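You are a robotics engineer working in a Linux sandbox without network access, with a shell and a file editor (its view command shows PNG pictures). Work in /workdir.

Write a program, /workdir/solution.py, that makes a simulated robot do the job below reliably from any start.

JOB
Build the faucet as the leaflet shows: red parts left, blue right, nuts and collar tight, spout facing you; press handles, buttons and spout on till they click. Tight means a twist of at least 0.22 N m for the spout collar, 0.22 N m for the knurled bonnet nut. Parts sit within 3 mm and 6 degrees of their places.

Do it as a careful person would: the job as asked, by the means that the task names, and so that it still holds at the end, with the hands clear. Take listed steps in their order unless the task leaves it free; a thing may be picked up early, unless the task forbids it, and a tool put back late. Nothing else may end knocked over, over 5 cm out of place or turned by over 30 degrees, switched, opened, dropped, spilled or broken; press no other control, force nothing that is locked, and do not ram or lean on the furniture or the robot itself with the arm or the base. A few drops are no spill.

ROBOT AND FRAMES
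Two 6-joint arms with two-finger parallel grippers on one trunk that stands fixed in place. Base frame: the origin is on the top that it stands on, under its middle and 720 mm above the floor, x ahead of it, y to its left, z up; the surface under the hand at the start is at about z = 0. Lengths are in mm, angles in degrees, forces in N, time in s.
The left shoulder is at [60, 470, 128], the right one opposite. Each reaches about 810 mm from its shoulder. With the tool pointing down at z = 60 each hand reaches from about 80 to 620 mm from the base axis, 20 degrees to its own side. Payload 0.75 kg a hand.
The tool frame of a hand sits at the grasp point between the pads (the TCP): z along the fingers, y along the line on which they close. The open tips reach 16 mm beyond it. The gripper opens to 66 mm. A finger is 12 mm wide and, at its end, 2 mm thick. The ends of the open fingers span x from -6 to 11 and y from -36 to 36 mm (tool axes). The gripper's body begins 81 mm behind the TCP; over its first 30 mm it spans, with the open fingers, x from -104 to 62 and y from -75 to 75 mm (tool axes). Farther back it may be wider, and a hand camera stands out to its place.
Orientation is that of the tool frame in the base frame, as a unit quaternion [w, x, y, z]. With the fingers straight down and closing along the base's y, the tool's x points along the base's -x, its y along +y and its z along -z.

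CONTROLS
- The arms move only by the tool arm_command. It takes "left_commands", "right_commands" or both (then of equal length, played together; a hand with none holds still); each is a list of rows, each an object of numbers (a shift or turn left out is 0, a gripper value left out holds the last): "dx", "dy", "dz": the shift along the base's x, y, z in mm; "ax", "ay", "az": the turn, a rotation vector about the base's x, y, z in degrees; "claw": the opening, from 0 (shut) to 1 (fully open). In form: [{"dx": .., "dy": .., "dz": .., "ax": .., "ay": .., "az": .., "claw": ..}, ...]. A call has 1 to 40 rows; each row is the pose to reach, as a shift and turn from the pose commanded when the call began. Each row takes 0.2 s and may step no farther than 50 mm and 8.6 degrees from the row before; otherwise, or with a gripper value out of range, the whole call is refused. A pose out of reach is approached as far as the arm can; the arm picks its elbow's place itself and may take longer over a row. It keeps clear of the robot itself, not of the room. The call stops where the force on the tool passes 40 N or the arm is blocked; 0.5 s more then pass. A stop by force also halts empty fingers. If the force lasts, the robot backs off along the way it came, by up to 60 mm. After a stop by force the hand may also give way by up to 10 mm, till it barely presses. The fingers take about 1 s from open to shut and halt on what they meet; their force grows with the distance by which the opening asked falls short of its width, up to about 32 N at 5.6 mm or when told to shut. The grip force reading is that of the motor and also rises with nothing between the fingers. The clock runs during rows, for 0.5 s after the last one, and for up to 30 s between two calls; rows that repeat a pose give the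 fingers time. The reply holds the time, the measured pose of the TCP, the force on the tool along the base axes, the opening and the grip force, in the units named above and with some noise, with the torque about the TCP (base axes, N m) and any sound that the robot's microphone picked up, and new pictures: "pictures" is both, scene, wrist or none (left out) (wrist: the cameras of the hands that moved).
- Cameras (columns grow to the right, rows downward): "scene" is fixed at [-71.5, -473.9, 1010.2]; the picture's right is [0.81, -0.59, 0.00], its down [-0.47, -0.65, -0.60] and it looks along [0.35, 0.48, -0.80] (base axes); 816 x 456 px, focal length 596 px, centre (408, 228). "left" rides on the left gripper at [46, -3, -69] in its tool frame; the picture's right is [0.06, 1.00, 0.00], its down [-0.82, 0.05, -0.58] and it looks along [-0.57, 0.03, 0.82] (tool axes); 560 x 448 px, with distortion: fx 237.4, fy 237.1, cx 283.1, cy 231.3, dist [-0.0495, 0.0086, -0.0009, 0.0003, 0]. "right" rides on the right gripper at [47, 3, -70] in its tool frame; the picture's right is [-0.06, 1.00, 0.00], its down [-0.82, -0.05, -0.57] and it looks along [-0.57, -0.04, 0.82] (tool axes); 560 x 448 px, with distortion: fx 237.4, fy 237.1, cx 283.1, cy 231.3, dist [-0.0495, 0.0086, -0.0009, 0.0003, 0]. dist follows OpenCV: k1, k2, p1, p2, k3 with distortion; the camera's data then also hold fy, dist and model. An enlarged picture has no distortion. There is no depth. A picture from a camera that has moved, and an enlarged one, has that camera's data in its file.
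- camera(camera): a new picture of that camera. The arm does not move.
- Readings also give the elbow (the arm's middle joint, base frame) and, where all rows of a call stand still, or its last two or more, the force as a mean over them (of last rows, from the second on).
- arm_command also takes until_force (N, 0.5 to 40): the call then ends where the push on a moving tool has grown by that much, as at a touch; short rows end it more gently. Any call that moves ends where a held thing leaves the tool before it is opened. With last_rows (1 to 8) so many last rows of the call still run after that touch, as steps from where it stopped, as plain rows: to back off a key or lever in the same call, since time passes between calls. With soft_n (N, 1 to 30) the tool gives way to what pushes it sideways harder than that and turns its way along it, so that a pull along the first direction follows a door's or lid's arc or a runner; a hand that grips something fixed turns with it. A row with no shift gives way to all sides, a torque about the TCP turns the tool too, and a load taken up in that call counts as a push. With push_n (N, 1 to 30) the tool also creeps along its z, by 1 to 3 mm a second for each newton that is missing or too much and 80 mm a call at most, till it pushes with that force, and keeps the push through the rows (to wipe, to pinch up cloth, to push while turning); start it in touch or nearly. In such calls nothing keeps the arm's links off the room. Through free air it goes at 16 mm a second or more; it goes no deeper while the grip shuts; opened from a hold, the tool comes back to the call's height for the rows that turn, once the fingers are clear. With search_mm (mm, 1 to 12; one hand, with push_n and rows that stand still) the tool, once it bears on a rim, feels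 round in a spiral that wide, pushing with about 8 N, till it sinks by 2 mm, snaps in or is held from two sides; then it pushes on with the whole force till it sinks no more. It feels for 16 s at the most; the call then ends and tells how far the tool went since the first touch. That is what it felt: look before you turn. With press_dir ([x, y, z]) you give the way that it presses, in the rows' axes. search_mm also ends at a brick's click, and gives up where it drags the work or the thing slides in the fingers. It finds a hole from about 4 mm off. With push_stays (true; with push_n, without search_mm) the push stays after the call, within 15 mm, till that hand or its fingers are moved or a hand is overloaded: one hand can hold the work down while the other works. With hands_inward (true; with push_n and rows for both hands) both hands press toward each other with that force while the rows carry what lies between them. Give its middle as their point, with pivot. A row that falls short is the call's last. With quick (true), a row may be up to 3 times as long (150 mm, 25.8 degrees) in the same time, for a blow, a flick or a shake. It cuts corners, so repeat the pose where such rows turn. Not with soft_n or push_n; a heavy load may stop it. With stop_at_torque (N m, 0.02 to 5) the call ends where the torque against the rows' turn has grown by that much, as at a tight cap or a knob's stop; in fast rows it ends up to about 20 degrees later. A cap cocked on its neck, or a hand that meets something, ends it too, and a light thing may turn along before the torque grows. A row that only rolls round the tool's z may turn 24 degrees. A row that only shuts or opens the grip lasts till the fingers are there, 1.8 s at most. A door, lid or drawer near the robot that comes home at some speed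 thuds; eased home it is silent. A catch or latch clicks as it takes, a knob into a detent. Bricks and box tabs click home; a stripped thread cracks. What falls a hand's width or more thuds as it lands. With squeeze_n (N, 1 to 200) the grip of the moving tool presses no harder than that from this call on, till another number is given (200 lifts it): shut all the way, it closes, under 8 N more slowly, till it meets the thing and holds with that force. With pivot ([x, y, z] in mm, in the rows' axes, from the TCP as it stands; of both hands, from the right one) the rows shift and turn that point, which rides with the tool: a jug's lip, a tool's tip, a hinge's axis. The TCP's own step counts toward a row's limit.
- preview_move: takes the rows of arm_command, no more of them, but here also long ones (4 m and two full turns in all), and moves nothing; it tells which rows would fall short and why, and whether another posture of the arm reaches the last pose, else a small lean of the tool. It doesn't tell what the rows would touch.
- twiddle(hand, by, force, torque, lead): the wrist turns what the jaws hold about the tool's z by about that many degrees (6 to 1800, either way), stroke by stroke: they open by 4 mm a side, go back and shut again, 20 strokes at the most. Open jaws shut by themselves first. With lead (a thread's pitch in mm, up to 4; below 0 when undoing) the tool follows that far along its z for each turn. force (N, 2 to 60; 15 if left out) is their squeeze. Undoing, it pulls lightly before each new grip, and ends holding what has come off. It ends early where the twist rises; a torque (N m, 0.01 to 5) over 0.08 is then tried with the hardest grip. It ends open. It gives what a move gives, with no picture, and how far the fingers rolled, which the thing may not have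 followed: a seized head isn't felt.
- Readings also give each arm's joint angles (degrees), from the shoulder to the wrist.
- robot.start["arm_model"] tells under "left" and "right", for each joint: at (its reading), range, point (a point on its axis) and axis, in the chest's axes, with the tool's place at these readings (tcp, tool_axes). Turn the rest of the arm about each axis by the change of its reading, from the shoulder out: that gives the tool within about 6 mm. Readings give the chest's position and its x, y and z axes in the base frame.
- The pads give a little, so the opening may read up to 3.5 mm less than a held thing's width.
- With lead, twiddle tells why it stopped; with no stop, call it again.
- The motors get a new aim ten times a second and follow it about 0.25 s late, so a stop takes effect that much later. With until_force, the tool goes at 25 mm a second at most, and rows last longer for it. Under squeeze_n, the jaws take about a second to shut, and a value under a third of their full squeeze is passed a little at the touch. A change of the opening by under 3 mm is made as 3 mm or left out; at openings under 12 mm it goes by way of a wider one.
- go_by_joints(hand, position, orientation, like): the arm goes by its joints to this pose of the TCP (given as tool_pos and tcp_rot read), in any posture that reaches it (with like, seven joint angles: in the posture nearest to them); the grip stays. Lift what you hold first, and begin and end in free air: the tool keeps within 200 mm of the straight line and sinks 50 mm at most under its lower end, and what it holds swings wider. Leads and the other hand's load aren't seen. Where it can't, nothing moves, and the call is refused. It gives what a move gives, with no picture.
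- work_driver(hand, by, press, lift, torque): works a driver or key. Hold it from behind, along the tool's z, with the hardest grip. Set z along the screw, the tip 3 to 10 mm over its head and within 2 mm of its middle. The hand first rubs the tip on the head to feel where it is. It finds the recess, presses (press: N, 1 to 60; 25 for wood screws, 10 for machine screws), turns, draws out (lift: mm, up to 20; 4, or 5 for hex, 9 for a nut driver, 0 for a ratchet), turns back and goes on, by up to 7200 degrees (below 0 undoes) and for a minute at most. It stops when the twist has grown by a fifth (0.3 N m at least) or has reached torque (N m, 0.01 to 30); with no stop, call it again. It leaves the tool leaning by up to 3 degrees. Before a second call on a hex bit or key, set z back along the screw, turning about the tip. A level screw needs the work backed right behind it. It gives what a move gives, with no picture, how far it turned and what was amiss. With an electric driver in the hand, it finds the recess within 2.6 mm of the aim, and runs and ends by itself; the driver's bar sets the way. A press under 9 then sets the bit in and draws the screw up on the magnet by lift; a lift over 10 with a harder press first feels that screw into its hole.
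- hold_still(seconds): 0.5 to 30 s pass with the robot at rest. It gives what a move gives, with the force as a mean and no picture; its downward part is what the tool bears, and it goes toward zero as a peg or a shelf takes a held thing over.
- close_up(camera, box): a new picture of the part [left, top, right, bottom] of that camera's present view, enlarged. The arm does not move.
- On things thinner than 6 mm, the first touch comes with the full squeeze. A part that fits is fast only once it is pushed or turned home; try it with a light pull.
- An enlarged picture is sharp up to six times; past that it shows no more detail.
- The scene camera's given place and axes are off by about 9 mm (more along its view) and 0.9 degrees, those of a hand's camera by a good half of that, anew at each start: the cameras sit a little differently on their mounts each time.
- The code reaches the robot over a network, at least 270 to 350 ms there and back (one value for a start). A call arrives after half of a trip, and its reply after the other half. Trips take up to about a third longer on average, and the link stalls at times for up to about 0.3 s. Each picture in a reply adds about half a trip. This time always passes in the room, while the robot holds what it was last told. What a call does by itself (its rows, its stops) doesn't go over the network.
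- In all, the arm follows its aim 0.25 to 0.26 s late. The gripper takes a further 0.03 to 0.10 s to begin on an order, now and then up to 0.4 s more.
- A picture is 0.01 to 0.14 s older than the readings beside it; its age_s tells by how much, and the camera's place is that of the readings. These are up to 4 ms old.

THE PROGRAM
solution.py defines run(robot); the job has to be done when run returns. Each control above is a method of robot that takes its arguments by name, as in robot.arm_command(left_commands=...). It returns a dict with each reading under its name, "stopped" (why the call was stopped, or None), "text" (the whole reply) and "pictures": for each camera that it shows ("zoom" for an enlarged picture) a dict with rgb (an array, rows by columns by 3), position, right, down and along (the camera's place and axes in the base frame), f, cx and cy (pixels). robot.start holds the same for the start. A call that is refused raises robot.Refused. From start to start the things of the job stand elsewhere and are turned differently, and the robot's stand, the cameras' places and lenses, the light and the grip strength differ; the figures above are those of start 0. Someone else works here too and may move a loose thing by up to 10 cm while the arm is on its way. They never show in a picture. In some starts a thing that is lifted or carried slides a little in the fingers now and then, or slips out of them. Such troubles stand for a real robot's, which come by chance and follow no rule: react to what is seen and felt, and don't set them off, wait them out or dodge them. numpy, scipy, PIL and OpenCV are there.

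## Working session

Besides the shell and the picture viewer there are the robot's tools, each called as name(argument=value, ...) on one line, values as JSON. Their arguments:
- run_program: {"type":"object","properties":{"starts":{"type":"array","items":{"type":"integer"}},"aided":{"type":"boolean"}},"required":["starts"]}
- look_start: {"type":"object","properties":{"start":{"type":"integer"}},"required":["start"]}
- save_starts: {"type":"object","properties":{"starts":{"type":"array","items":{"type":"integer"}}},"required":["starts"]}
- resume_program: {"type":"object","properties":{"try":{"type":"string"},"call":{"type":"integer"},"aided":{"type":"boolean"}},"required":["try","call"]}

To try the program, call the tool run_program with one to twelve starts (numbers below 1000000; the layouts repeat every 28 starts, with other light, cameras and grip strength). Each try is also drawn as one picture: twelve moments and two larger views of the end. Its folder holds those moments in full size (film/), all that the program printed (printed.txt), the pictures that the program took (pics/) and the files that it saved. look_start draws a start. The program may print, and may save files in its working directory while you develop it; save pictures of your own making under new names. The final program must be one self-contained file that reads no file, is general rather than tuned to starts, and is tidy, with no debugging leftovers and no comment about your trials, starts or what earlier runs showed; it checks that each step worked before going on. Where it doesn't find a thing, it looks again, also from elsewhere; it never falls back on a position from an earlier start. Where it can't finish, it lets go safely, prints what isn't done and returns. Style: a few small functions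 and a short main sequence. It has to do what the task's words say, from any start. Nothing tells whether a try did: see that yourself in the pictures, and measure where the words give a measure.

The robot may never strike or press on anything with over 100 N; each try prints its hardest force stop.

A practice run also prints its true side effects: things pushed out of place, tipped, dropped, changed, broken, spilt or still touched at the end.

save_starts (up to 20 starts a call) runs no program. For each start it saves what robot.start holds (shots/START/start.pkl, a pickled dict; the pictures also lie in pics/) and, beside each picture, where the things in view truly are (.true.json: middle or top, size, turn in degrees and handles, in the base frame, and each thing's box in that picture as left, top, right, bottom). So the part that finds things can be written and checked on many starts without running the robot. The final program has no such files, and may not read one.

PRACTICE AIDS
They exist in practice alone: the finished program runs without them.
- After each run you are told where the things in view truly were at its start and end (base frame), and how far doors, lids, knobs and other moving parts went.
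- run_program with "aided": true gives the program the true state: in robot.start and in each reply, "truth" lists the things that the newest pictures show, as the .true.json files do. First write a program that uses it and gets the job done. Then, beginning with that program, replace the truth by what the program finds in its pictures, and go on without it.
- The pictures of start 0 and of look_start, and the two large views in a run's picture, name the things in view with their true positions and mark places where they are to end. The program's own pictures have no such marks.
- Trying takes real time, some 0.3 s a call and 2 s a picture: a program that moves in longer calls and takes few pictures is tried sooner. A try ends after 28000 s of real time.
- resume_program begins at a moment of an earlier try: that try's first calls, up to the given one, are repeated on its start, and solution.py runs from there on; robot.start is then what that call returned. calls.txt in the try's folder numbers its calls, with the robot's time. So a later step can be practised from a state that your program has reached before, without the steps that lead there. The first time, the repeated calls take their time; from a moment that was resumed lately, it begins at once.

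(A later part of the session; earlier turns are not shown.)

```bash
cd /workdir && cat dev/src/g_find.py dev/src/h_plan.py
```

```text
# ---------------------------------------------------------------- finding things

PLACES = grid(range(0, 561, 40), range(-800, 701, 40), [15])


def table_pixels(view, wall):
    """The pixels that look down on the working part of the table."""
    places = view.cast(grid(range(448), range(560))[:, ::-1], 15).reshape(448, 560, 3)
    steep = norm(places - view.eye[:3, 3], axis=2) < 1.75 * view.eye[2, 3]
    return steep & (view.free > 0) & ((places > (-80, wall, 0)) & (places < (650, 770, 99))).all(2)


def colours(view):
    """Which pixels are pale, red, blue, grey or brass, judged against the wood of the table round them."""
    red, green, blue = np.log(cv2.GaussianBlur(view.rgb, (0, 0), 0.7) + 8).transpose(2, 0, 1)
    shades = np.dstack([red - blue, 0.58 * red - green + 0.42 * blue, green])
    wood = (abs(red - blue - 0.6) < 0.35) & table_pixels(view, -1000)
    shades -= np.median(shades[wood], axis=0) if wood.any() else (0.55, 0, 4.5)
    wood = (wood & (abs(shades) < (0.22, 0.06, 0.7)).all(2)).astype(np.float32)
    shades -= cv2.blur(shades * wood[..., None], (171, 171)) / (cv2.blur(wood, (171, 171))[..., None] + 0.05)
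    warm, pink, light = shades.transpose(2, 0, 1)
    return {'pale': (light > 0.3) & (warm > -0.42), 'red': (pink > 0.18) & (warm > -0.1), 'blue': warm < -1.0,
            'grey': (abs(warm + 0.6) < 0.32) & (abs(pink) < 0.1),
            'brass': ((pink < -0.08) | (light > 0.4)) & (warm > -0.3)}


def spot_slab(view):
    x, y = np.arange(150, 430, 4.0), np.arange(-560, 400, 4.0)
    pixels = view.project(grid(x, y, [SLAB_HEIGHT])).reshape(len(x), len(y), 2)
    flat = {name: sample((mask * view.free).astype(np.float32), pixels) for name, mask in colours(view).items()}
    score = cv2.blur(flat['grey'], (85, 30))
    for name, side in (('red', SIDE), ('blue', -SIDE)):
        label = cv2.dilate(cv2.blur(flat[name], (8, 3)), np.ones((5, 7)))
        score = score + np.roll(cv2.GaussianBlur(label, (0, 0), 2), (11, -side // 4), (0, 1))
    row, column = np.unravel_index(score.argmax(), score.shape)
    return pose((x[row], y[column], SLAB_HEIGHT))


def free_width(world, view):
    """How far to the right the table is seen to go on."""
    y = np.arange(world.wall, -1100, -10)
    pixels = view.project(grid(range(150, 700, 10), y, [0])).reshape(-1, len(y), 2)
    seen = sample(view.free, pixels)
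    wood = seen * sample(1 - colours(view)['grey'].astype(np.uint8), pixels)
    return y[max(np.argmin(np.r_[wood.sum(0) > np.maximum(0.6 * seen.sum(0), 12), False]) - 1, 0)]


def in_sight(eye, view):
    """Which places on the table a camera with the picture frame of a view would show well from a pose."""
    local = carry(inv(eye), PLACES)
    pixels = local[:, :2] / np.maximum(local[:, 2:], 3) * view.focus + view.centre
    roomy = cv2.erode(view.free, np.ones((41, 41)), borderValue=0)
    return (sample(roomy, pixels[None])[0] > 0) & (norm(local, axis=1) < 1.45 * eye[2, 3])


def patches(mask, frame):
    """The pixels of each patch in a mask, and whether it lies wholly within a frame."""
    count, labels = cv2.connectedComponents(cv2.dilate(mask.astype(np.uint8), np.ones((5, 5))))
    inner = cv2.erode(frame.astype(np.uint8), np.ones((7, 7)), borderValue=0) > 0
    pieces = sorted((mask & (labels == label) for label in range(1, count)), key=np.sum, reverse=True)
    return [(np.argwhere(piece)[:, ::-1], inner[piece].all()) for piece in pieces if piece.sum() > 15]


def grounded(world, eye, kind, frame):
    """A pose moved along the line of sight to where the thing would rest on something."""
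    tops = [thing.cloud() for thing in world.things if thing.kind in (PLATE, BLOCK)]
    tops = np.vstack(tops + [carry(world.slab, box((-60, -170, -1), (60, 170, 0)))])
    foot = np.r_[kind.middle(frame)[:2], carry(frame, kind.cloud)[:, 2].min()]
    options = foot + np.outer(np.arange(64) - foot[2], foot - eye) / (foot - eye)[2]
    gaps = [place[2] - tops[norm(tops[:, :2] - place[:2], axis=1) < 5.7, 2].max(initial=0) for place in options]
    return pose(options[np.argmin(8 * np.abs(gaps) + abs(options[:, 2] - foot[2]))] - foot) @ frame


def guesses(view, kind, pixels):
    """Upright poses of a thing that would suit a patch of pixels."""
    centre, sides, angle = cv2.minAreaRect(view.cast(pixels, kind.mark)[:, :2].astype(np.float32))
    length, width = np.ptp(kind.cloud[:, :2], axis=0)
    if length < 100:
        return [pose((*centre, 0))] if 0.5 * length < max(sides) < length + 30 and min(sides) > 0.3 * width else []
    return [pose((*centre, 0), (0, 0, angle + 90 * quarter)) @ pose((end * (length - sides[quarter % 2]) / 2, 0, 0))
            for quarter in range(4) for end in (1, -1)
            if 90 < sides[quarter % 2] < length + 50 and -12 < sides[1 - quarter % 2] - width < 40]


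def toppled(view, kind, upright):
    """The other poses in which a thing would show at the same place in a view."""
    pixel = view.project(carry(upright, [(0, 0, kind.mark)]))
    for lean in kind.rests[1:]:
        for bearing in range(0, 360, 60 if lean < 180 else 360):
            frame = kind.resting(upright[:3, 3], bearing, lean)
            mark = carry(frame, (0, 0, min(kind.mark + 6, kind.height / 2)))
            yield pose(view.cast(pixel, mark[2])[0] - mark) @ frame


def identify(view, tries, doubt):
    """The thing that suits a view best, or None. Some kinds are tried at given poses, and toppled there too if
    the share of their edges that is seen leaves doubt."""
    fits = [(kind, fit_resting(view, kind, guess, 7, 3)) for kind, guess in tries]
    if max(fit.share for _, fit in fits) < doubt:
        fits += [(kind, fit_resting(view, kind, frame, 7, 3)) for kind, guess in tries for frame in toppled(view, kind, guess)]
    finds = [(fit.score * trust, Thing(kind, fit.pose, fit.share * trust))
             for kind, fit in fits for trust in [0.82 if kind.rest(fit.pose) else 1] if fit.share * trust > 0.36]
    return max(finds, key=lambda find: find[0], default=(0, None))[1]


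def scan(world, arm, wanted):
    """Adds the things in a new picture to the world, and returns the places that need no other look."""
    view = arm.view(arm.picture())
    world.wall = free_width(world, view)
    table, done = table_pixels(view, world.wall + 15), in_sight(view.eye, view)
    for colour, mask in colours(view).items():
        flat, slab = ((PLATE, BLOCK), LABELS) if colour in ('red', 'blue') else ((), SLAB_CLOUD)
        hidden = view.shadow(world.fixtures(slab) + [thing.cloud() for thing in world.things if thing.kind not in flat])
        for pixels, whole in patches(mask & table & ~hidden, table):
            tries = [(kind, guess) for kind in dict.fromkeys(KIT) if kind.colour == colour
                     for guess in guesses(view, kind, pixels)]
            if any(kind in world.missing(wanted) for kind, _ in tries):
                cloud = np.vstack([carry(guess, kind.cloud) for kind, guess in tries])
                found = whole and identify(arm.zoom(cloud), tries, 0 if BLOCK in world.missing() else 0.47)
                if found:
                    found.pose = grounded(world, view.eye[:3, 3], found.kind, found.pose)
                    world.add(found)
                else:
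                    done &= cKDTree(view.cast(pixels, 15)).query(PLACES)[0] > 50
    return done & (sample(hidden.astype(np.uint8), view.project(PLACES)[None])[0] == 0)


def lookouts(world):
    """Poses of either hand high over the table, each with the places that it would show."""
    found = []
    for arm in world.arms:
        view = arm.view(arm.link.robot.start['pictures'][arm.side])
        for bearing, reach, lean, roll in grid(range(-120, 121, 20), (180, 280, 380, 460), (-20, 0, 20), range(-140, 141, 70)):
            tool = pose(arm.shoulder * (1, 1, 0), (0, 0, bearing)) @ pose((reach, 0, 290), (0, lean, 0)) @ DOWN @ about('z', roll)
            if arm.reaches(tool) and arm.sign * tool[1, 3] > -80:
                found.append((arm, tool, in_sight(tool @ arm.mount(), view)))
    return found


def search(world, wanted, near=None, looks=16):
    """Looks over the table till nothing wanted is missing, always from where most new places are seen."""
    world.ceiling = 0
    options, interest = lookouts(world), 1.0 * (world.obstacles().query(PLACES)[0] > 15)
    if near is not None:
        interest *= 0.03 + np.exp(-(norm(PLACES[:, :2] - near[:2], axis=1) / 130) ** 2)
    for _ in range(looks):
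        if not world.missing(wanted):
            break
        world.ceiling = 235 if BLOCK in world.missing() else 110
        obstacles, hands = world.obstacles(), {arm: arm.tool() for arm in world.arms}
        options.sort(key=lambda option: interest @ (option[2] & (PLACES[:, 1] > world.wall))
                     / (3 + norm(difference(option[1], hands[option[0]]) / (400, 400, 400, 150, 150, 150))))
        while clearance(obstacles, options[-1][0].body(options[-1][1], FULL_OPENING)) < 30:
            options.pop()
        arm, tool, expected = options.pop()
        travel(world, arm, tool, FULL_OPENING)
        interest = interest * np.where(scan(world, arm, wanted), 0.02, np.where(expected, 0.4, 1))
    world.ceiling = 0


def survey(world):
    """Calibrates the arms from high up and finds the tall things, then does so from near by and finds all."""
    for looks, wanted in ((HIGH_LOOKS, [BLOCK]), (LOW_LOOKS, KIT)):
        for arm in world.arms[::-1]:
            study_slab(world, arm, looks)
        fits = []
        for arm, joints, picture in world.pictures:
            view = arm.view(picture, joints=joints)
            world.wall = free_width(world, view)
            fits.append(locate(view, leaflet_edges, pose((490, world.slab[1, 3], 0)), (35, 50, 0, 0, 0, 3)))
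        world.things = [Thing(LEAFLET, max(fits, key=lambda fit: fit.count).pose)]
        search(world, wanted, world.slab[:3, 3] - (0, 280, 0) if looks is HIGH_LOOKS else None)


# ---------------------------------------------------------------- planning grips

LIFT = 28       # how high a load is over a place when it moves sideways


@dataclass(eq=False)
class Grip:
    """The poses of tool and pads in a thing's frame, and how far the hand backs off to be clear of the thing."""
    tool: np.ndarray
    pads: np.ndarray
    depth: float
    width: float
    opening: float
    cost: float


@dataclass
class Move:
    cost: float
    arm: Arm = None
    grip: Grip = None
    source: np.ndarray = None
    goal: np.ndarray = None


def backed(tool, distance):
    return tool @ pose((0, 0, -distance))


def grip_on(kind, spin, lean, height, width, aside=0, spare=25, cost=0, shift=None):
    """A grip at a height on a thing. The shift leads from the middle of the contact to the TCP."""
    pads = pose((0, aside, height), (0, 0, spin))
    tool = pads @ about('y', lean) @ DOWN @ pose(shift or (-kind.offset, 0, -8))
    depth = 45 if kind is SPOUT and lean else max(kind.height - height, 0) + 12
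    return Grip(tool, pads, depth, width, min(width + spare, FULL_OPENING), cost)


def spout_grips():
    """Grips from the side on the spout's riser that keep the hand off its bend."""
    bend = cKDTree(SPOUT.cloud)
    for lean, spin in grid((-30, -40, -52, -64), range(60, 301, 15)):
        grip = grip_on(SPOUT, spin, lean, 112, SPOUT.grip[1], cost=abs(lean / 17.5) ** 1.5)
        finger = FINGER + (0, grip.opening / 2, 0)
        if all(clearance(bend, carry(backed(grip.tool, back), np.vstack([finger, finger * (1, -1, 1), HAND]))) > 9
               for back in (0, 20, 45)):
            yield grip


@functools.cache
def grips(kind, upright=True):
    """The ways to hold a thing, the best first. The plate can also be taken by the web beside its middle hole."""
    if not upright:
        found = [grip_on(kind, kind.spins[0], sign * lean, *kind.waist, cost=abs(lean - 90) / 15, shift=(-4, 0, -13))
                 for sign, lean in grid((1, -1), (35, 45, 55, 66, 78, 90, 102, 114, 125, 135))]
    else:
        found = [grip_on(kind, spin, lean, *kind.grip, cost=abs(lean / 6) ** 1.5)
                 for spin, lean in grid(kind.spins, [0] if kind is SPOUT else (0, 12, -12, 24, -24, 34, -34))]
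    if kind is SPOUT:
        found += spout_grips()
    if kind is PLATE:
        found += [grip_on(kind, spin, lean, 11, 11.7, aside, 16, 3 - lean / 4)
                  for spin, lean, aside in grid((0, 180), (0, -12), (21.5, -21.5))]
    return sorted(found, key=lambda grip: grip.cost)


def awkwardness(arm, obstacles, tool, opening):
    """A cost for a pose of the hand. It is high near obstacles, near the arm's own foot, which the robot gives a
    wide berth, near poses already tried for this step, and with the wrist twisted."""
    points, joints = arm.body(tool, opening), arm.joints_for(tool)
    gaps = np.minimum(obstacles.query(points, distance_upper_bound=45)[0], points[:, 2] + 6)
    gaps[2 * len(FINGER):] -= 9
    berth = norm(points - np.r_[arm.shoulder[:2], 20], axis=1).min()
    return ((3 * np.exp(-gaps / 2) + 0.01 * np.exp(-gaps / 12)).sum() + np.exp((128 - berth) / 5)
            + sum(3 for other in arm.tried if norm(difference(tool, other)) < 20)
            + abs(joints[3]) / 100 + (joints[5] / 200) ** 2)


class Site:
    """A place where a thing is taken up or put down, with the height that it needs over that."""

    def __init__(self, obstacles, kind, frame, lift):
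        self.obstacles, self.kind, self.frame, self.lift = obstacles, kind, frame, lift

    @functools.cache
    def handiest(self, arm, grip):
        """The least cost of a grip among the turns that the thing allows, and its frame turned so."""
        best = np.inf, self.frame
        for angle in range(0, 360, self.kind.period):
            turned = self.frame @ about('z', angle)
            tool = turned @ grip.tool
            tools = tool, backed(tool, grip.depth + 25), raised(tool, self.lift)
            if abs(tool[2, 1]) < 0.12 and tool[2, 2] < -0.3 and all(map(arm.reaches, tools)):
                stretch = (55 / min(arm.joints_for(tool)[2] for tool in tools)) ** 4
                cost = stretch + sum(awkwardness(arm, self.obstacles, tool, grip.opening) for tool in tools[:2])
                best = min(best, (cost, turned), key=lambda option: option[0])
        return best


def best_move(world, source, goals, most=np.inf):
    """The cheapest move from a site to any of some others. One on the spot must not wind the wrist past its end."""
    best = Move(most)
    for grip, arm, goal in itertools.product(grips(source.kind, not source.kind.rest(source.frame)), world.arms, goals):
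        if grip.cost < best.cost and grip.cost + source.handiest(arm, grip)[0] < best.cost:
            (first, start), (second, end) = source.handiest(arm, grip), goal.handiest(arm, grip)
            wound = abs(arm.joints_for(end @ grip.tool) - arm.joints_for(start @ grip.tool)).max()
            if wound < 170 or norm(end[:3, 3] - start[:3, 3]) > 1:
                best = min(best, Move(grip.cost + first + second, arm, grip, start, end), key=lambda move: move.cost)
    return best


def free_spots(obstacles, thing, lean):
    """Roomy sites on the table between the arms and near a thing. The spout can only be turned where it stands."""
    kind, spots, chosen = thing.kind, [], []
    if kind is SPOUT:
        return [Site(obstacles, kind, swivelled(thing.pose, angle), 0) for angle in (60, -60, 90, -90, 120, -120)]
    bearings = range(0, 360, 45) if 0 < lean < 180 else range(0, kind.period, 15)
    for x, y, bearing in grid(range(120, 480, 20), range(-500, 501, 20), bearings):
        frame = kind.resting((x, y, 0), bearing, lean)
        room = clearance(obstacles, carry(frame, kind.cloud[::4]), 110 if kind.rest(thing.pose) else 45)
        if room > 12:
            spots.append((frame, room - np.hypot(x - 60, 470 + abs(y)) / 5, room - norm(frame[:3, 3] - thing.pose[:3, 3]) / 5))
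    for merit, count in ((1, 5), (2, 7)) if not kind.rest(thing.pose) else ((1, 10), (2, 24)):
        for frame, *_ in sorted(spots, key=lambda spot: -spot[merit]):
            if len(chosen) < count and all(norm(difference(frame, other)) > 50 for other in chosen):
                chosen.append(frame)
    return [Site(obstacles, kind, frame, LIFT) for frame in chosen]


def plan(world, thing, place, lift):
    """The next move of a thing, and whether that is to its place. Else it goes to a spot where it can be gripped
    better, or where it is set down a quarter turn nearer to upright."""
    obstacles, kind = world.obstacles([thing]), thing.kind
    source, lean = Site(obstacles, kind, thing.pose, LIFT + kind.sunk), kind.rest(thing.pose)
    goals = free_spots(obstacles, thing, kind.rests[kind.rests.index(lean) - 1]) if lean else [Site(obstacles, kind, place, lift)]
    best = direct = best_move(world, source, goals)
    detour = 2 if kind is SPOUT else 6
    for spot in free_spots(obstacles, thing, lean) if direct.cost > detour + 3 else ():
        later = detour + best_move(world, spot, goals, best.cost).cost
        move = best_move(world, source, [spot], best.cost - later)
        if move.arm:
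            best, move.cost = move, move.cost + later
    if best.arm is None:
        raise Trouble(f'there is no way to move the {kind.name}')
    return best, best is direct and not lean
```

```bash
cd /workdir && cat dev/src/i_handle.py dev/src/j_build.py; cat dev/run_head.py dev/run_mech.py dev/run_find.py dev/build.py
```

```text
# ---------------------------------------------------------------- picking and placing

def look_at(arm, thing):
    return arm.zoom(thing.cloud(), 22)


def recognise(world, arm, thing):
    """Makes sure from near by that a small part is what it seemed from afar, and rests as it seemed to."""
    kind, view = thing.kind, look_at(arm, thing)
    foot = np.r_[kind.middle(thing.pose)[:2], thing.cloud()[:, 2].min()]
    tries = [(other, thing.pose if other is kind else pose(foot)) for other in dict.fromkeys(KIT)
             if other.colour == kind.colour and other.waist]
    found = identify(view, tries, 1)
    if not found:
        raise Lost(thing, 'is not where it was seen')
    if found.kind is not kind or abs(found.pose[:3, 2] - thing.pose[:3, 2]).max() > 0.3:
        world.forget(thing)
        world.add(found)
        raise Trouble(f'the {kind.name} is not what it seemed')


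def approach(arm, thing, grip):
    """Brings the open fingers round a thing from just above it, looking at it on the way."""
    for shift in (6, 2, 2, 2):
        fit = fit_resting(look_at(arm, thing), thing.kind, thing.pose, shift)
        if fit.share < 0.24:
            raise Lost(thing, 'is not where it was seen')
        thing.pose = fit.pose
        if shift < 6 and norm((inv(thing.pose @ grip.tool) @ arm.tool())[:2, 3]) < 2:
            break
        arm.settle(*(backed(thing.pose @ grip.tool, grip.depth + more) for more in (24, 0)))
    arm.grip = grip
    arm.slide(backed(thing.pose @ grip.tool, 5), 6)
    arm.slide(thing.pose @ grip.tool, 2)
    if norm(difference(arm.tool(), thing.pose @ grip.tool)[:3]) > 6:
        raise Trouble(f'the hand does not get to the {thing.kind.name}')


def feel_load(arm):
    arm.load.pose = arm.load_pose()
    if not arm.feels(arm.grip):
        raise Lost(arm.load, 'is not between the fingers')


def check_load(arm):
    """Makes sure that the load is still between the fingers, and measures how it sits there."""
    feel_load(arm)
    kind, view, fits = arm.load.kind, look_at(arm, arm.load), []
    for slide, swing in ((1.5, 1.5), (6, 14)):
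        if all(fit.share < 0.5 for fit in fits):
            spread = slide, 0.7, slide, 0.2, swing, {15: 0, 90: 1.5, 360: 0.1}[kind.period]
            fits.append(fit_thing(view, kind, arm.load_pose(), spread, arm.grip.pads))
    best = fits[-1] if fits[-1].score > 1.3 * fits[0].score else fits[0]
    if best.share > 0.35:
        arm.hold = inv(arm.tool()) @ best.pose


def take(world, thing, move):
    arm, grip, thing.pose = move.arm, move.grip, move.source
    arm.tried += [move.source @ grip.tool, move.goal @ grip.tool]
    travel(world, arm, backed(thing.pose @ grip.tool, grip.depth + 25), grip.opening)
    if thing.kind.waist:
        recognise(world, arm, thing)
    approach(arm, thing, grip)
    arm.set_opening(0, squeeze_n=HARDEST)
    arm.load, arm.hold, arm.origin = thing, inv(arm.tool()) @ thing.pose, thing.pose
    arm.free_level = thing.pose[2, 3] + thing.kind.sunk + LIFT
    feel_load(arm)


def lift(arm):
    """Raises the load till it is seen to be free of what it stood on or in."""
    for _ in range(3):
        arm.slide(raised(arm.tool(), max(arm.free_level - arm.load_pose()[2, 3], 0)), 6)
        check_load(arm)
        if arm.load_pose()[2, 3] > arm.free_level - 14:
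            break


def hover(world, arm, place):
    """Lifts the load and brings it to just over a place."""
    lift(arm)
    travel(world, arm, raised(place, LIFT) @ inv(arm.hold))
    arm.free_level = place[2, 3] + LIFT
    check_load(arm)
    arm.settle(*(raised(place, height) @ inv(arm.hold) for height in (25, 4)))
    feel_load(arm)


def press(arm, force, rows=3, **options):
    return arm.send([np.zeros(6)] * rows, push_n=force, press_dir=[0, 0, -1], **options)


def lower(arm, place, level):
    """Lets the load down to a level over its place, feeling for the way in wherever it meets something."""
    def height():
        return arm.load_pose()[2, 3] - place[2, 3] - level

    searches, clicks = 0, arm.link.clicks
    for _ in range(25):
        start = height()
        if start < 1 or arm.link.clicks > clicks or not arm.feels(arm.grip):
            return
        aim = max(start - 6, -1)
        arm.slide(raised(place, level + aim) @ inv(arm.hold), 2.5)
        if height() > max((start + aim) / 2, 1):
            start = height()
            press(arm, 5, 5)
            if height() > start - 1.5 and arm.feels(arm.grip):
                if searches:
                    check_load(arm)
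                if height() < 3:
                    return
                searches += 1
                if searches > 3:
                    break
                if press(arm, 8, search_mm=3 + searches)['stopped']:
                    place = pose(difference(arm.load_pose(), place)[:3] * (1, 1, 0)) @ place
    raise Trouble(f'the {arm.load.kind.name} does not go on')


def let_go(arm):
    """Eases off, opens the fingers and draws them back."""
    if arm.load and arm.feels(arm.grip):
        press(arm, 1)
    arm.set_opening(arm.grip.opening)
    start, depth, arm.load = arm.tool(), arm.grip.depth, None
    for distance in (8, depth + 5, depth + 25):
        arm.slide(backed(start, distance), 6)
    arm.grip = None


def put_aside(world, arm, spot):
    """Sets the load down on the table, or turns the spout where it stands."""
    thing = arm.load
    if thing.kind is SPOUT:
        turn = wrap(heading(spot[:, 0]) - heading(thing.pose[:, 0]))
        arm.follow([arm.joints_for(swivelled(arm.origin, angle) @ inv(arm.hold)) for angle in np.linspace(0, turn, 9)[1:]], 5)
        thing.pose = swivelled(arm.origin, turn)
    else:
        hover(world, arm, spot)
        press(arm, 2, 6)
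        thing.pose = moved(spot, difference(arm.load_pose(), spot) * (1, 1, 0, 0, 0, 1))
    let_go(arm)


def put_back(world, arm):
    """Returns the load to where it was taken."""
    hover(world, arm, raised(arm.origin, arm.load.kind.sunk))
    lower(arm, arm.origin, 0)
    arm.load.pose = arm.origin
    let_go(arm)


def sight_spout(world, spout):
    """Finds which way the upright spout points, from where all of it can be seen."""
    arm = world.arms[int(spout.pose[1, 3] < 0)]
    travel(world, arm, viewpoint(world, arm, carry(spout.pose, (30, 0, 150)), 240, 25), FULL_OPENING)
    for angles in ([0], range(0, 360, 20)):
        frames = [swivelled(spout.pose, angle) for angle in angles]
        view = arm.zoom(np.vstack([carry(frame, SPOUT.cloud) for frame in frames]))
        fit = max((fit_thing(view, SPOUT, frame, (4, 4, 1.5, 0.7, 0.7, 7)) for frame in frames), key=lambda fit: fit.score)
        if fit.share > 0.45:
            spout.pose = fit.pose
            return
    raise Lost(spout, 'is not where it was seen')


def fetch(world, thing, place, lift):
    """Gets a thing into a hand that can put it at a place, by way of other spots if need be."""
    for _ in range(7):
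        if thing.kind is SPOUT:
            sight_spout(world, thing)
        move, direct = plan(world, thing, place, lift)
        take(world, thing, move)
        if direct:
            return move
        put_aside(world, move.arm, move.goal)
    raise Trouble(f'the {thing.kind.name} could not be brought within reach')


# ---------------------------------------------------------------- fitting the parts

TIGHT = 0.4                         # N m as read, which includes the wrist's friction
RUN_DOWN, RUN_TURN = 5.5, 1100      # how far a ring sinks along its thread, and turns for that
STROKE = 130                        # of the wrist, to either side


@dataclass
class Seat:
    """Where a part goes. Heights are those of its foot over the slab."""
    kind: Kind
    along: float
    home: float
    entry: float            # where it first meets the work
    joint: str = 'loose'
    turn: float = 0

    def pose(self, world):
        return world.slab @ pose((0, self.along, self.home), (0, 0, self.turn))


SEATS = [Seat(PLATE, 0, 0, 40, turn=90), Seat(COLLAR, 0, 12, 40, 'thread'),
         Seat(RED_CARTRIDGE, SIDE, 2, 27), Seat(BLUE_CARTRIDGE, -SIDE, 2, 27),
         *(Seat(NUT, along, 12.5, 68, 'thread') for along in (SIDE, -SIDE)),
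         *(Seat(DOME, along, 12, 68) for along in (SIDE, -SIDE)),
         *(Seat(HANDLE, along, 46, 68, 'snap') for along in (SIDE, -SIDE)),
         Seat(RED_BUTTON, SIDE, 73, 80, 'snap'), Seat(BLUE_BUTTON, -SIDE, 73, 80, 'snap'),
         Seat(SPOUT, 0, 11, 40, 'snap', 180)]


def choose(world, seat):
    """The loose part for a seat; of a pair, one that is on it already, or else the one on that side."""
    wanted = [BLOCK if seat.kind is SPOUT else seat.kind]
    if world.missing(wanted):
        search(world, wanted, world.lost_at)
    loose = [thing for thing in world.things if thing.kind is seat.kind and not thing.fitted]
    if not loose:
        raise Trouble(f'the {seat.kind.name} was not found')
    return max(loose, key=lambda thing: (norm(difference(thing.pose, seat.pose(world))[:2]) < 25, thing.pose[1, 3] * seat.along))


def snap(arm, place):
    """Presses the load home, harder and harder, till it clicks. False if it has left the fingers instead."""
    clicks = arm.link.clicks
    lower(arm, place, 3)
    for force, options in ((12, {}), (20, {}), (28, {}), (28, {'search_mm': 3})):
        if arm.link.clicks == clicks and arm.feels(arm.grip):
            press(arm, force, 8, **options)
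    if arm.link.clicks == clicks and arm.feels(arm.grip):
        raise Trouble(f'the {arm.load.kind.name} does not click')
    return arm.link.clicks > clicks


def inspect(arm, thing, place, rise):
    """Looks whether a part sits at a place. It may have caught on the way there, by up to a rise."""
    view, fits = look_at(arm, thing), []
    for height, lean in [(0, 3)] + [(height, 8) for height in np.arange(4, rise + 4, 8)]:
        if not fits or fits[0].share < 0.42:
            fits.append(fit_thing(view, thing.kind, raised(place, height), (2, 2, 3, lean, lean, 0 if thing.kind.round else 4)))
    fit = max(fits, key=lambda fit: fit.score)
    if fit.share < 0.3:
        raise Lost(thing, 'is not on its seat')
    off = difference(fit.pose, place)
    if norm(off[:2]) > 4 or off[2] > 5 or norm(off[3:5]) > 6:
        thing.pose = fit.pose
        raise Trouble(f'the {thing.kind.name} does not sit right')


def fit_part(world, seat):
    """Puts a part on its seat, and returns it."""
    thing, rise = choose(world, seat), seat.entry - seat.home
    move = fetch(world, thing, seat.pose(world), rise + LIFT)
    arm, place = move.arm, raised(move.goal, RUN_DOWN * (seat.joint == 'thread'))
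    hover(world, arm, raised(move.goal, rise))
    clicked = snap(arm, place) if seat.joint == 'snap' else lower(arm, place, 0)
    thing.pose = place
    let_go(arm)
    if not clicked:
        inspect(arm, thing, place, rise)
    if seat.joint == 'snap' and not clicked:
        raise Trouble(f'the {thing.kind.name} slipped out before it clicked')
    thing.fitted = True
    return thing


def nip(arm):
    """Turns a snug ring on in small steps with the hardest grip; true once the twist is high enough."""
    arm.set_opening(0, squeeze_n=HARDEST)
    for _ in range(14):
        arm.roll(5, rest=3)
        if arm.reading('moment')[2] > TIGHT:
            return True
        if arm.joints()[5] > HIGHEST[5] - 5:
            break
    return False


def tighten(world, thing):
    """Runs a ring down its thread, stroke by stroke, till it is tight."""
    grip, site = grips(thing.kind)[0], Site(world.obstacles([thing]), thing.kind, thing.pose, 0)
    arm = min(world.arms, key=lambda arm: site.handiest(arm, grip)[0])
    thing.pose = site.handiest(arm, grip)[1]
    travel(world, arm, backed(thing.pose @ grip.tool, grip.depth + 25), grip.opening)
    approach(arm, thing, grip)
    for _ in range(12):
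        start = arm.tool(np.r_[arm.joints_for(thing.pose @ grip.tool)[:5], -STROKE])
        arm.slide(backed(arm.tool(), 24))
        arm.settle(backed(start, 24), start, 2)
        arm.set_opening(0, squeeze_n=15)
        if not arm.feels(grip):
            raise Trouble(f'the {thing.kind.name} is not on its thread')
        snug = arm.roll(2 * STROKE, stop_at_torque=0.15)['stopped']
        before, thing.turned = thing.turned, thing.turned + arm.joints()[5] + STROKE
        thing.pose = raised(thing.pose, np.ptp(np.minimum([before, thing.turned], RUN_TURN)) * -RUN_DOWN / RUN_TURN)
        if snug and thing.turned < 0.7 * RUN_TURN:
            arm.roll(-35)
        elif snug and nip(arm):
            return let_go(arm)
        arm.set_opening(grip.opening)
    raise Trouble(f'the {thing.kind.name} does not get tight')


def aim_spout(world, spout):
    """Swivels the fitted spout till it faces the robot."""
    for _ in range(4):
        sight_spout(world, spout)
        turn = wrap(heading(-world.slab[:, 0]) - heading(spout.pose[:, 0]))
        if abs(turn) < 3:
            return
        source, goal = (Site(world.obstacles([spout]), SPOUT, swivelled(spout.pose, angle), 0) for angle in (0, turn))
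        move = best_move(world, source, [goal])
        if move.arm is None:
            break
        take(world, spout, move)
        put_aside(world, move.arm, move.goal)
    raise Trouble('the spout does not face the robot')


# ---------------------------------------------------------------- the job

def free_hands(world):
    """Puts back a loose part that a hand still holds, opens the fingers and draws them clear."""
    for arm in world.arms:
        if arm.load and not arm.feels(arm.grip):
            arm.load.pose = arm.load_pose()
            world.forget(arm.load)
        elif arm.load and not arm.load.fitted:
            put_back(world, arm)
        if arm.grip:
            let_go(arm)


def persist(world, step, *arguments):
    """Does a step. After a mishap it frees the hands and does the step again."""
    for arm in world.arms:
        arm.tried = []
    for attempts_left in range(7, -1, -1):
        try:
            free_hands(world)
            return step(world, *arguments)
        except Trouble as trouble:
            if isinstance(trouble, Lost):
                world.forget(trouble.thing)
            if not attempts_left:
                raise
            print(f'Trying again: {trouble}.')


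def finish(world):
    for arm in world.arms:
        park(world, arm)


def build(world, seat):
    thing = persist(world, fit_part, seat)
    if seat.joint == 'thread':
        persist(world, tighten, thing)
    if seat.kind is SPOUT:
        persist(world, aim_spout, thing)


def run(robot):
    world, to_do = World(robot), list(SEATS)
    try:
        persist(world, survey)
        while to_do:
            build(world, to_do[0])
            to_do.pop(0)
    except Trouble as trouble:
        print(f'Giving up: {trouble}. Not done: {", ".join(seat.kind.name for seat in to_do)}.')
    with contextlib.suppress(Trouble):
        persist(world, finish)
import sys; sys.path.insert(0,'/workdir/dev')
import harness as H, faucet as F, numpy as np, traceback, time, stub
from harness import dbg
from faucet import *
def first(w,kind): return [t for t in w.things if t.kind is kind and not t.fitted][0]
def rel(w,T): return difference(inv(w.slab)@T,pose())
def st(arm): return f"open {arm.opening():.1f} gf {float(arm.reading('grasp_force')):.1f} F {arm.reading('force')} M {arm.reading('moment')}"
def say(r): return r['text'].split('left_tool_pos')[0].replace('\n',' | ')[:400]
def run(robot):
    R=H.attach(F,robot); t0=time.time()
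    try: main(R)
    except Exception: dbg(traceback.format_exc())
    dbg('real',time.time()-t0); H.finish()
def tail(r): return {k:v for k,v in r.items() if k in('heard','fingers rolled','strokes') or 'went since' in k}
def wrapf(owner,name,after):
    old=getattr(owner,name)
    def f(*a,**k):
        pre=after(None,*a,**k); r=old(*a,**k); after((r,pre),*a,**k); return r
    setattr(owner,name,f)
def _settle(r,s,a,b,*k):
    if r is None: return H.REC.n
    dbg('   settle',H.REC.n-r[1],difference(s.tool(),b))
def _slide(r,s,g,*a,**k):
    if r is None: return s.tool()
    dbg('      slide',difference(g,r[1])[:3],'miss',difference(s.tool(),g),'F',s.reading('force'),tail(r[0]))
def _press(r,arm,force,*a,**k):
    if r is None: return arm.tool(),H.REC.t
    dbg('   press',force,k,'%.0fs'%(H.REC.t-r[1][1]),'went',difference(arm.tool(),r[1][0]),st(arm),tail(r[0]))
def _check(r,arm):
    if r is None: return arm.hold
    dbg('   load',arm.load.kind.name,'change',difference(arm.hold,r[1]),'vs nominal',difference(arm.hold,inv(arm.grip.tool)),st(arm))
def _plan(r,w,thing,*a):
    if r is None: H.TAG[0]=thing.kind.name; return time.time()
    m,direct=r[0]; dbg('PLAN',thing.kind.name,thing.pose[:3,3],m.arm.side,direct,'cost %.1f'%m.cost,'lean %.0f'%(180-tilt(m.grip.tool)),m.goal[:3,3],'tilts %.0f>%.0f'%(tilt(thing.pose),tilt(m.goal)),'%.1fs'%(time.time()-r[1]))
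wrapf(F.Arm,'settle',_settle); wrapf(F.Arm,'slide',_slide); wrapf(F,'press',_press); wrapf(F,'check_load',_check); wrapf(F,'plan',_plan)
_run=run
from faucet import *
run=_run

def truth_of(kind,near):
    tr=H.REC._r.close_up(camera='scene',box=[0,0,816,456]).get('truth') or []; H.REC.n+=1
    c=[t for t in tr if stub.NAMES.get(t['name']) is kind]
    return min([(t['centre'],t['yaw'],t['tilt'],t['foot_top_z']) for t in c],key=lambda t:norm(np.array(t[0][:2])-near[:2]),default=None)
QUIET=[0]
def _measure(r,view,kind,frame,spread,*a):
    if r is None: return
    f=r[0]
    if QUIET[0]: H.FITS.append((kind.name[-4:]+'%d'%kind.rest(frame),f.share,f.score))
    else: dbg('    measure v',len(H.VIEWS)-1,kind.name,np.array(spread),'share %.2f'%f.share,f.count,'moved',difference(f.pose,frame))
    if hasattr(view,'index'): H.VIEWS[view.index].setdefault('fits',[]).append((kind.name,frame,f.pose,f.share,f.count))
def _inspect(r,arm,thing,*a):
    if r is None: return
    if AIDED: dbg('  INSPECT',thing.kind.name,thing.pose[:3,3],'truth',truth_of(thing.kind,thing.pose[:3,3]))
def _link(r,s,control,**k):
    if r is not None and control=='twiddle':
        a=k['hand']; dbg('   twiddle',k['by'],tail(r[0]),r[0][a+'_tool_pos'],r[0][a+'_joint angles'][-1])
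def _take(r,w,thing,move):
    if r is not None: dbg('  TOOK',thing.kind.name,st(move.arm),move.arm.joints().round())
def _lower(r,arm,place,*a):
    d=difference(arm.load_pose(),place); dbg('  LOWER','from' if r is None else 'to',d,arm.joints().round() if r is None else '')
AIDED=True
wrapf(F,'fit_thing',_measure); wrapf(F,'inspect',_inspect); wrapf(F.Link,'__call__',_link); wrapf(F,'take',_take); wrapf(F,'lower',_lower)
def _roll(r,s,angle,*a,**k):
    if r is None: return s.tool()
    dbg('     roll %.0f'%angle,'went',difference(s.tool(),r[1])[:3],'z %.1f tilt %.1f'%(s.tool()[2,3],180-tilt(s.tool())),'j6 %.0f'%s.joints()[5],st(s),tail(r[0]))
wrapf(F.Arm,'roll',_roll)
F.print=lambda *a: (dbg('PRINT',*a),print(*a))
def _ident(r,view,tries,doubt):
    if r is None: H.FITS.clear(); QUIET[0]=1; return len(H.VIEWS),time.time()
    QUIET[0]=0; H.VIEWS[-1].update(tries=[(k.name,g) for k,g in tries],tag='id '+tries[0][0].colour); best={}
    for n,sh,sc in H.FITS: best[n]=max(best.get(n,(0,0)),(sc,sh))
    t=r[0]; dbg('  IDENT v',len(H.VIEWS)-1,tries[0][0].colour,tries[0][1][:2,3],'->',t and (t.kind.name,t.kind.rest(t.pose),t.pose[:3,3].round()),' '.join(f'{n}:{sh:.2f}/{sc:.0f}' for n,(sc,sh) in best.items()),'%.1fs'%(time.time()-r[1][1]))
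def _scan(r,w,arm,*a):
    if r is None: H.TAG[0]='scan'; return
    dbg('SCAN',arm.side,arm.tool()[:3,3],arm.joints(),'sees',r[0].sum(),'wall',w.wall,'missing',[k.name for k in w.missing()])
H.FITS=[]
wrapf(F,'identify',_ident); wrapf(F,'scan',_scan)
def score(R,w):
    T=stub.things_from(stub.all_truth(R)); out=[]
    for t in w.things:
        c=[o for o in T if o.kind is t.kind]
        if not c: out.append(t.kind.name+' ?'); continue
        o=min(c,key=lambda o:norm(o.pose[:2,3]-t.pose[:2,3])); d=difference(t.pose,o.pose)
        out.append(f"{t.kind.name} {norm(d[:2]):.0f},z{d[2]:.0f}"+('' if t.kind.round and t.kind is not LEAFLET else f",a{wrap(d[5],t.kind.period if t.kind is not LEAFLET else 360):.0f}"))
    dbg('SCORE','; '.join(out),'MISSING',[k.name for k in w.missing()],'wall',w.wall,'slab',w.slab[:2,3],'views',len(H.VIEWS))
def _slab(r,w,arm,p):
    if r is None: H.TAG[0]='slab'; return
    dbg('slab',arm.side,r[0],w.slab is not None and w.slab[:2,3],arm.joints())
wrapf(F,'sight_slab',_slab)
import glob
def source(): return ''.join(open(f).read() for f in sorted(glob.glob('/workdir/dev/src/*.py')))
if __name__=='__main__': open('/workdir/dev/faucet.py','w').write(source())
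```

```bash
cd /workdir && dev/mk
```

```text
(no output)
```

run_program(starts=[35,38,44,40], aided=true)

```text
start 35: the program ran to its end; ended at 1867 s after 822 calls; force stops 0; side effects: none; picture: runs/035_start35/film.png
truly, at the start (base frame, mm): faucet deck plate middle [257.0, 357.0, 6.0], turned 11.0 degrees; red valve cartridge middle [283.0, -397.0, 33.0], turned 177.0 degrees; handle dome middle [422.0, 129.0, 16.0], turned 6.0 degrees; blue valve cartridge middle [229.0, -396.0, 33.0], turned 152.0 degrees; handle dome middle [216.0, 572.0, 16.0], turned -22.0 degrees; spout collar middle [484.0, 322.0, 14.0], turned 85.0 degrees; knurled bonnet nut middle [238.0, 498.0, 10.0], turned -48.0 degrees; cross handle middle [93.0, -260.0, 17.0], turned 36.0 degrees; red index button middle [456.0, -182.0, 9.0], turned 162.0 degrees; knurled bonnet nut middle [510.0, 384.0, 10.0], turned -83.0 degrees; cross handle middle [434.0, -58.0, 17.0], turned -64.0 degrees; blue index button middle [163.0, -360.0, 9.0], turned -95.0 degrees; gooseneck spout middle [405.0, -266.0, 120.0], turned 0.0 degrees; faucet parts block middle [320.0, -210.0, 20.0], turned -90.0 degrees; leaflet middle [624.0, 102.0, 133.0], turned -90.0 degrees
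truly, at the end (base frame, mm): faucet deck plate middle [285.0, 60.0, 56.0], turned -90.0 degrees; red valve cartridge middle [285.0, 160.0, 85.0], turned -96.0 degrees; handle dome middle [285.0, -41.0, 78.0], turned -40.0 degrees; blue valve cartridge middle [285.0, -40.0, 85.0], turned -172.0 degrees; handle dome middle [285.0, 160.0, 78.0], turned -171.0 degrees; spout collar middle [285.0, 60.0, 76.0], turned 33.0 degrees; cross handle middle [285.0, -40.0, 113.0], turned 180.0 degrees; red index button middle [285.0, 160.0, 132.0], turned -152.0 degrees; knurled bonnet nut middle [285.0, -40.0, 73.0], turned 155.0 degrees; cross handle middle [285.0, 160.0, 113.0], turned 0.0 degrees; blue index button middle [285.0, -40.0, 132.0], turned 145.0 degrees; gooseneck spout middle [232.0, 62.0, 173.0], turned -92.0 degrees; faucet parts block middle [319.0, -211.0, 20.0], turned -90.0 degrees
Trying again: the collar is not where it was seen.
Trying again: the red cartridge is not between the fingers.
Trying again: the handle is not between the fingers.

start 38: the program ran to its end; ended at 2004 s after 852 calls; force stops 0; side effects: none; picture: runs/035_start38/film.png
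truly, at the start (base frame, mm): faucet deck plate middle [230.0, 282.0, 6.0], turned -178.0 degrees; red valve cartridge middle [399.0, -124.0, 33.0], turned -8.0 degrees; handle dome middle [405.0, 77.0, 16.0], turned -119.0 degrees; blue valve cartridge middle [466.0, -370.0, 33.0], turned 2.0 degrees; handle dome middle [389.0, -39.0, 16.0], turned -29.0 degrees; spout collar middle [429.0, 271.0, 14.0], turned 40.0 degrees; knurled bonnet nut middle [190.0, 430.0, 10.0], turned 77.0 degrees; cross handle middle [258.0, -420.0, 17.0], turned 22.0 degrees; red index button middle [289.0, -225.0, 9.0], turned 84.0 degrees; knurled bonnet nut middle [375.0, 358.0, 10.0], turned 99.0 degrees; cross handle middle [336.0, -519.0, 17.0], turned 49.0 degrees; blue index button middle [149.0, -343.0, 9.0], turned -100.0 degrees; gooseneck spout middle [407.0, -363.0, 120.0], turned 1.0 degrees; faucet parts block middle [321.0, -308.0, 20.0], turned -89.0 degrees; leaflet middle [587.0, -106.0, 133.0], turned -84.0 degrees
truly, at the end (base frame, mm): faucet deck plate middle [284.0, -40.0, 56.0], turned -90.0 degrees; red valve cartridge middle [285.0, 60.0, 85.0], turned -3.0 degrees; handle dome middle [285.0, 60.0, 78.0], turned -178.0 degrees; blue valve cartridge middle [286.0, -140.0, 85.0], turned 56.0 degrees; handle dome middle [285.0, -141.0, 78.0], turned -167.0 degrees; spout collar middle [285.0, -40.0, 76.0], turned -15.0 degrees; knurled bonnet nut middle [285.0, 60.0, 73.0], turned 119.0 degrees; cross handle middle [285.0, 60.0, 113.0], turned 1.0 degrees; red index button middle [285.0, 60.0, 132.0], turned 35.0 degrees; knurled bonnet nut middle [285.0, -140.0, 73.0], turned 104.0 degrees; cross handle middle [285.0, -140.0, 113.0], turned 90.0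 degrees; blue index button middle [285.0, -140.0, 132.0], turned -146.0 degrees; gooseneck spout middle [232.0, -40.0, 173.0], turned -90.0 degrees; faucet parts block middle [321.0, -306.0, 20.0], turned -91.0 degrees
Trying again: the dome is not where it was seen.
Trying again: the red button does not click.
Trying again: the spout does not go on.

start 44: the program ran to its end; ended at 1717 s after 748 calls; force stops 0; side effects: none; picture: runs/035_start44/film.png
truly, at the start (base frame, mm): faucet deck plate middle [147.0, 170.0, 6.0], turned 69.0 degrees; red valve cartridge middle [181.0, -495.0, 33.0], turned 148.0 degrees; handle dome middle [349.0, 130.0, 16.0], turned 68.0 degrees; blue valve cartridge middle [487.0, -223.0, 33.0], turned -80.0 degrees; handle dome middle [149.0, -71.0, 16.0], turned -24.0 degrees; spout collar middle [472.0, 9.0, 14.0], turned 118.0 degrees; knurled bonnet nut middle [247.0, 364.0, 10.0], turned 68.0 degrees; cross handle middle [411.0, -125.0, 17.0], turned 156.0 degrees; red index button middle [170.0, -146.0, 9.0], turned 29.0 degrees; knurled bonnet nut middle [350.0, 203.0, 10.0], turned 163.0 degrees; cross handle middle [263.0, -482.0, 17.0], turned -18.0 degrees; blue index button middle [476.0, -361.0, 9.0], turned -93.0 degrees; gooseneck spout middle [354.0, -418.0, 120.0], turned 0.0 degrees; faucet parts block middle [269.0, -363.0, 20.0], turned -90.0 degrees; leaflet middle [622.0, -72.0, 133.0], turned -90.0 degrees
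truly, at the end (base frame, mm): faucet deck plate middle [285.0, -90.0, 56.0], turned -90.0 degrees; handle dome middle [285.0, 9.0, 78.0], turned 69.0 degrees; handle dome middle [285.0, -190.0, 78.0], turned 20.0 degrees; spout collar middle [285.0, -90.0, 76.0], turned 135.0 degrees; knurled bonnet nut middle [285.0, 10.0, 73.0], turned -37.0 degrees; cross handle middle [285.0, 10.0, 113.0], turned 180.0 degrees; red index button middle [285.0, 10.0, 132.0], turned 30.0 degrees; knurled bonnet nut middle [285.0, -190.0, 73.0], turned -119.0 degrees; cross handle middle [285.0, -190.0, 113.0], turned -180.0 degrees; blue index button middle [285.0, -190.0, 132.0], turned -48.0 degrees; gooseneck spout middle [232.0, -89.0, 173.0], turned -91.0 degrees; faucet parts block middle [270.0, -364.0, 20.0], turned -89.0 degrees
Trying again: the nut is not where it was seen.

start 40: the program ran to its end; ended at 2139 s after 943 calls; force stops 0; side effects: none; picture: runs/035_start40/film.png
truly, at the start (base frame, mm): faucet deck plate middle [227.0, 105.0, 6.0], turned 5.0 degrees; red valve cartridge middle [220.0, -464.0, 10.0], turned 105.0 degrees; handle dome middle [494.0, 288.0, 16.0], turned 163.0 degrees; blue valve cartridge middle [298.0, -597.0, 33.0], turned -172.0 degrees; handle dome middle [118.0, 229.0, 16.0], turned 167.0 degrees; spout collar middle [406.0, 193.0, 14.0], turned -146.0 degrees; knurled bonnet nut middle [300.0, 277.0, 10.0], turned 35.0 degrees; cross handle middle [113.0, -309.0, 17.0], turned -115.0 degrees; red index button middle [389.0, -503.0, 9.0], turned -134.0 degrees; knurled bonnet nut middle [242.0, 372.0, 10.0], turned -85.0 degrees; cross handle middle [451.0, -633.0, 17.0], turned -16.0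 degrees; blue index button middle [360.0, -530.0, 9.0], turned -152.0 degrees; gooseneck spout middle [462.0, -449.0, 120.0], turned 11.0 degrees; faucet parts block middle [367.0, -411.0, 20.0], turned -79.0 degrees; leaflet middle [558.0, -48.0, 133.0], turned -92.0 degrees
truly, at the end (base frame, mm): faucet deck plate middle [285.0, -139.0, 56.0], turned -90.0 degrees; red valve cartridge middle [285.0, -40.0, 85.0], turned -7.0 degrees; handle dome middle [285.0, -41.0, 78.0], turned 104.0 degrees; blue valve cartridge middle [285.0, -240.0, 85.0], turned -110.0 degrees; handle dome middle [285.0, -239.0, 78.0], turned -118.0 degrees; spout collar middle [285.0, -140.0, 76.0], turned -94.0 degrees; cross handle middle [285.0, -40.0, 113.0], turned -180.0 degrees; red index button middle [285.0, -40.0, 132.0], turned -54.0 degrees; knurled bonnet nut middle [285.0, -40.0, 73.0], turned -161.0 degrees; cross handle middle [285.0, -240.0, 113.0], turned 90.0 degrees; blue index button middle [285.0, -240.0, 132.0], turned -78.0 degrees; gooseneck spout middle [232.0, -140.0, 173.0], turned -90.0 degrees; faucet parts block middle [367.0, -411.0, 20.0], turned -79.0 degrees
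Trying again: the red button is not what it seemed.
```

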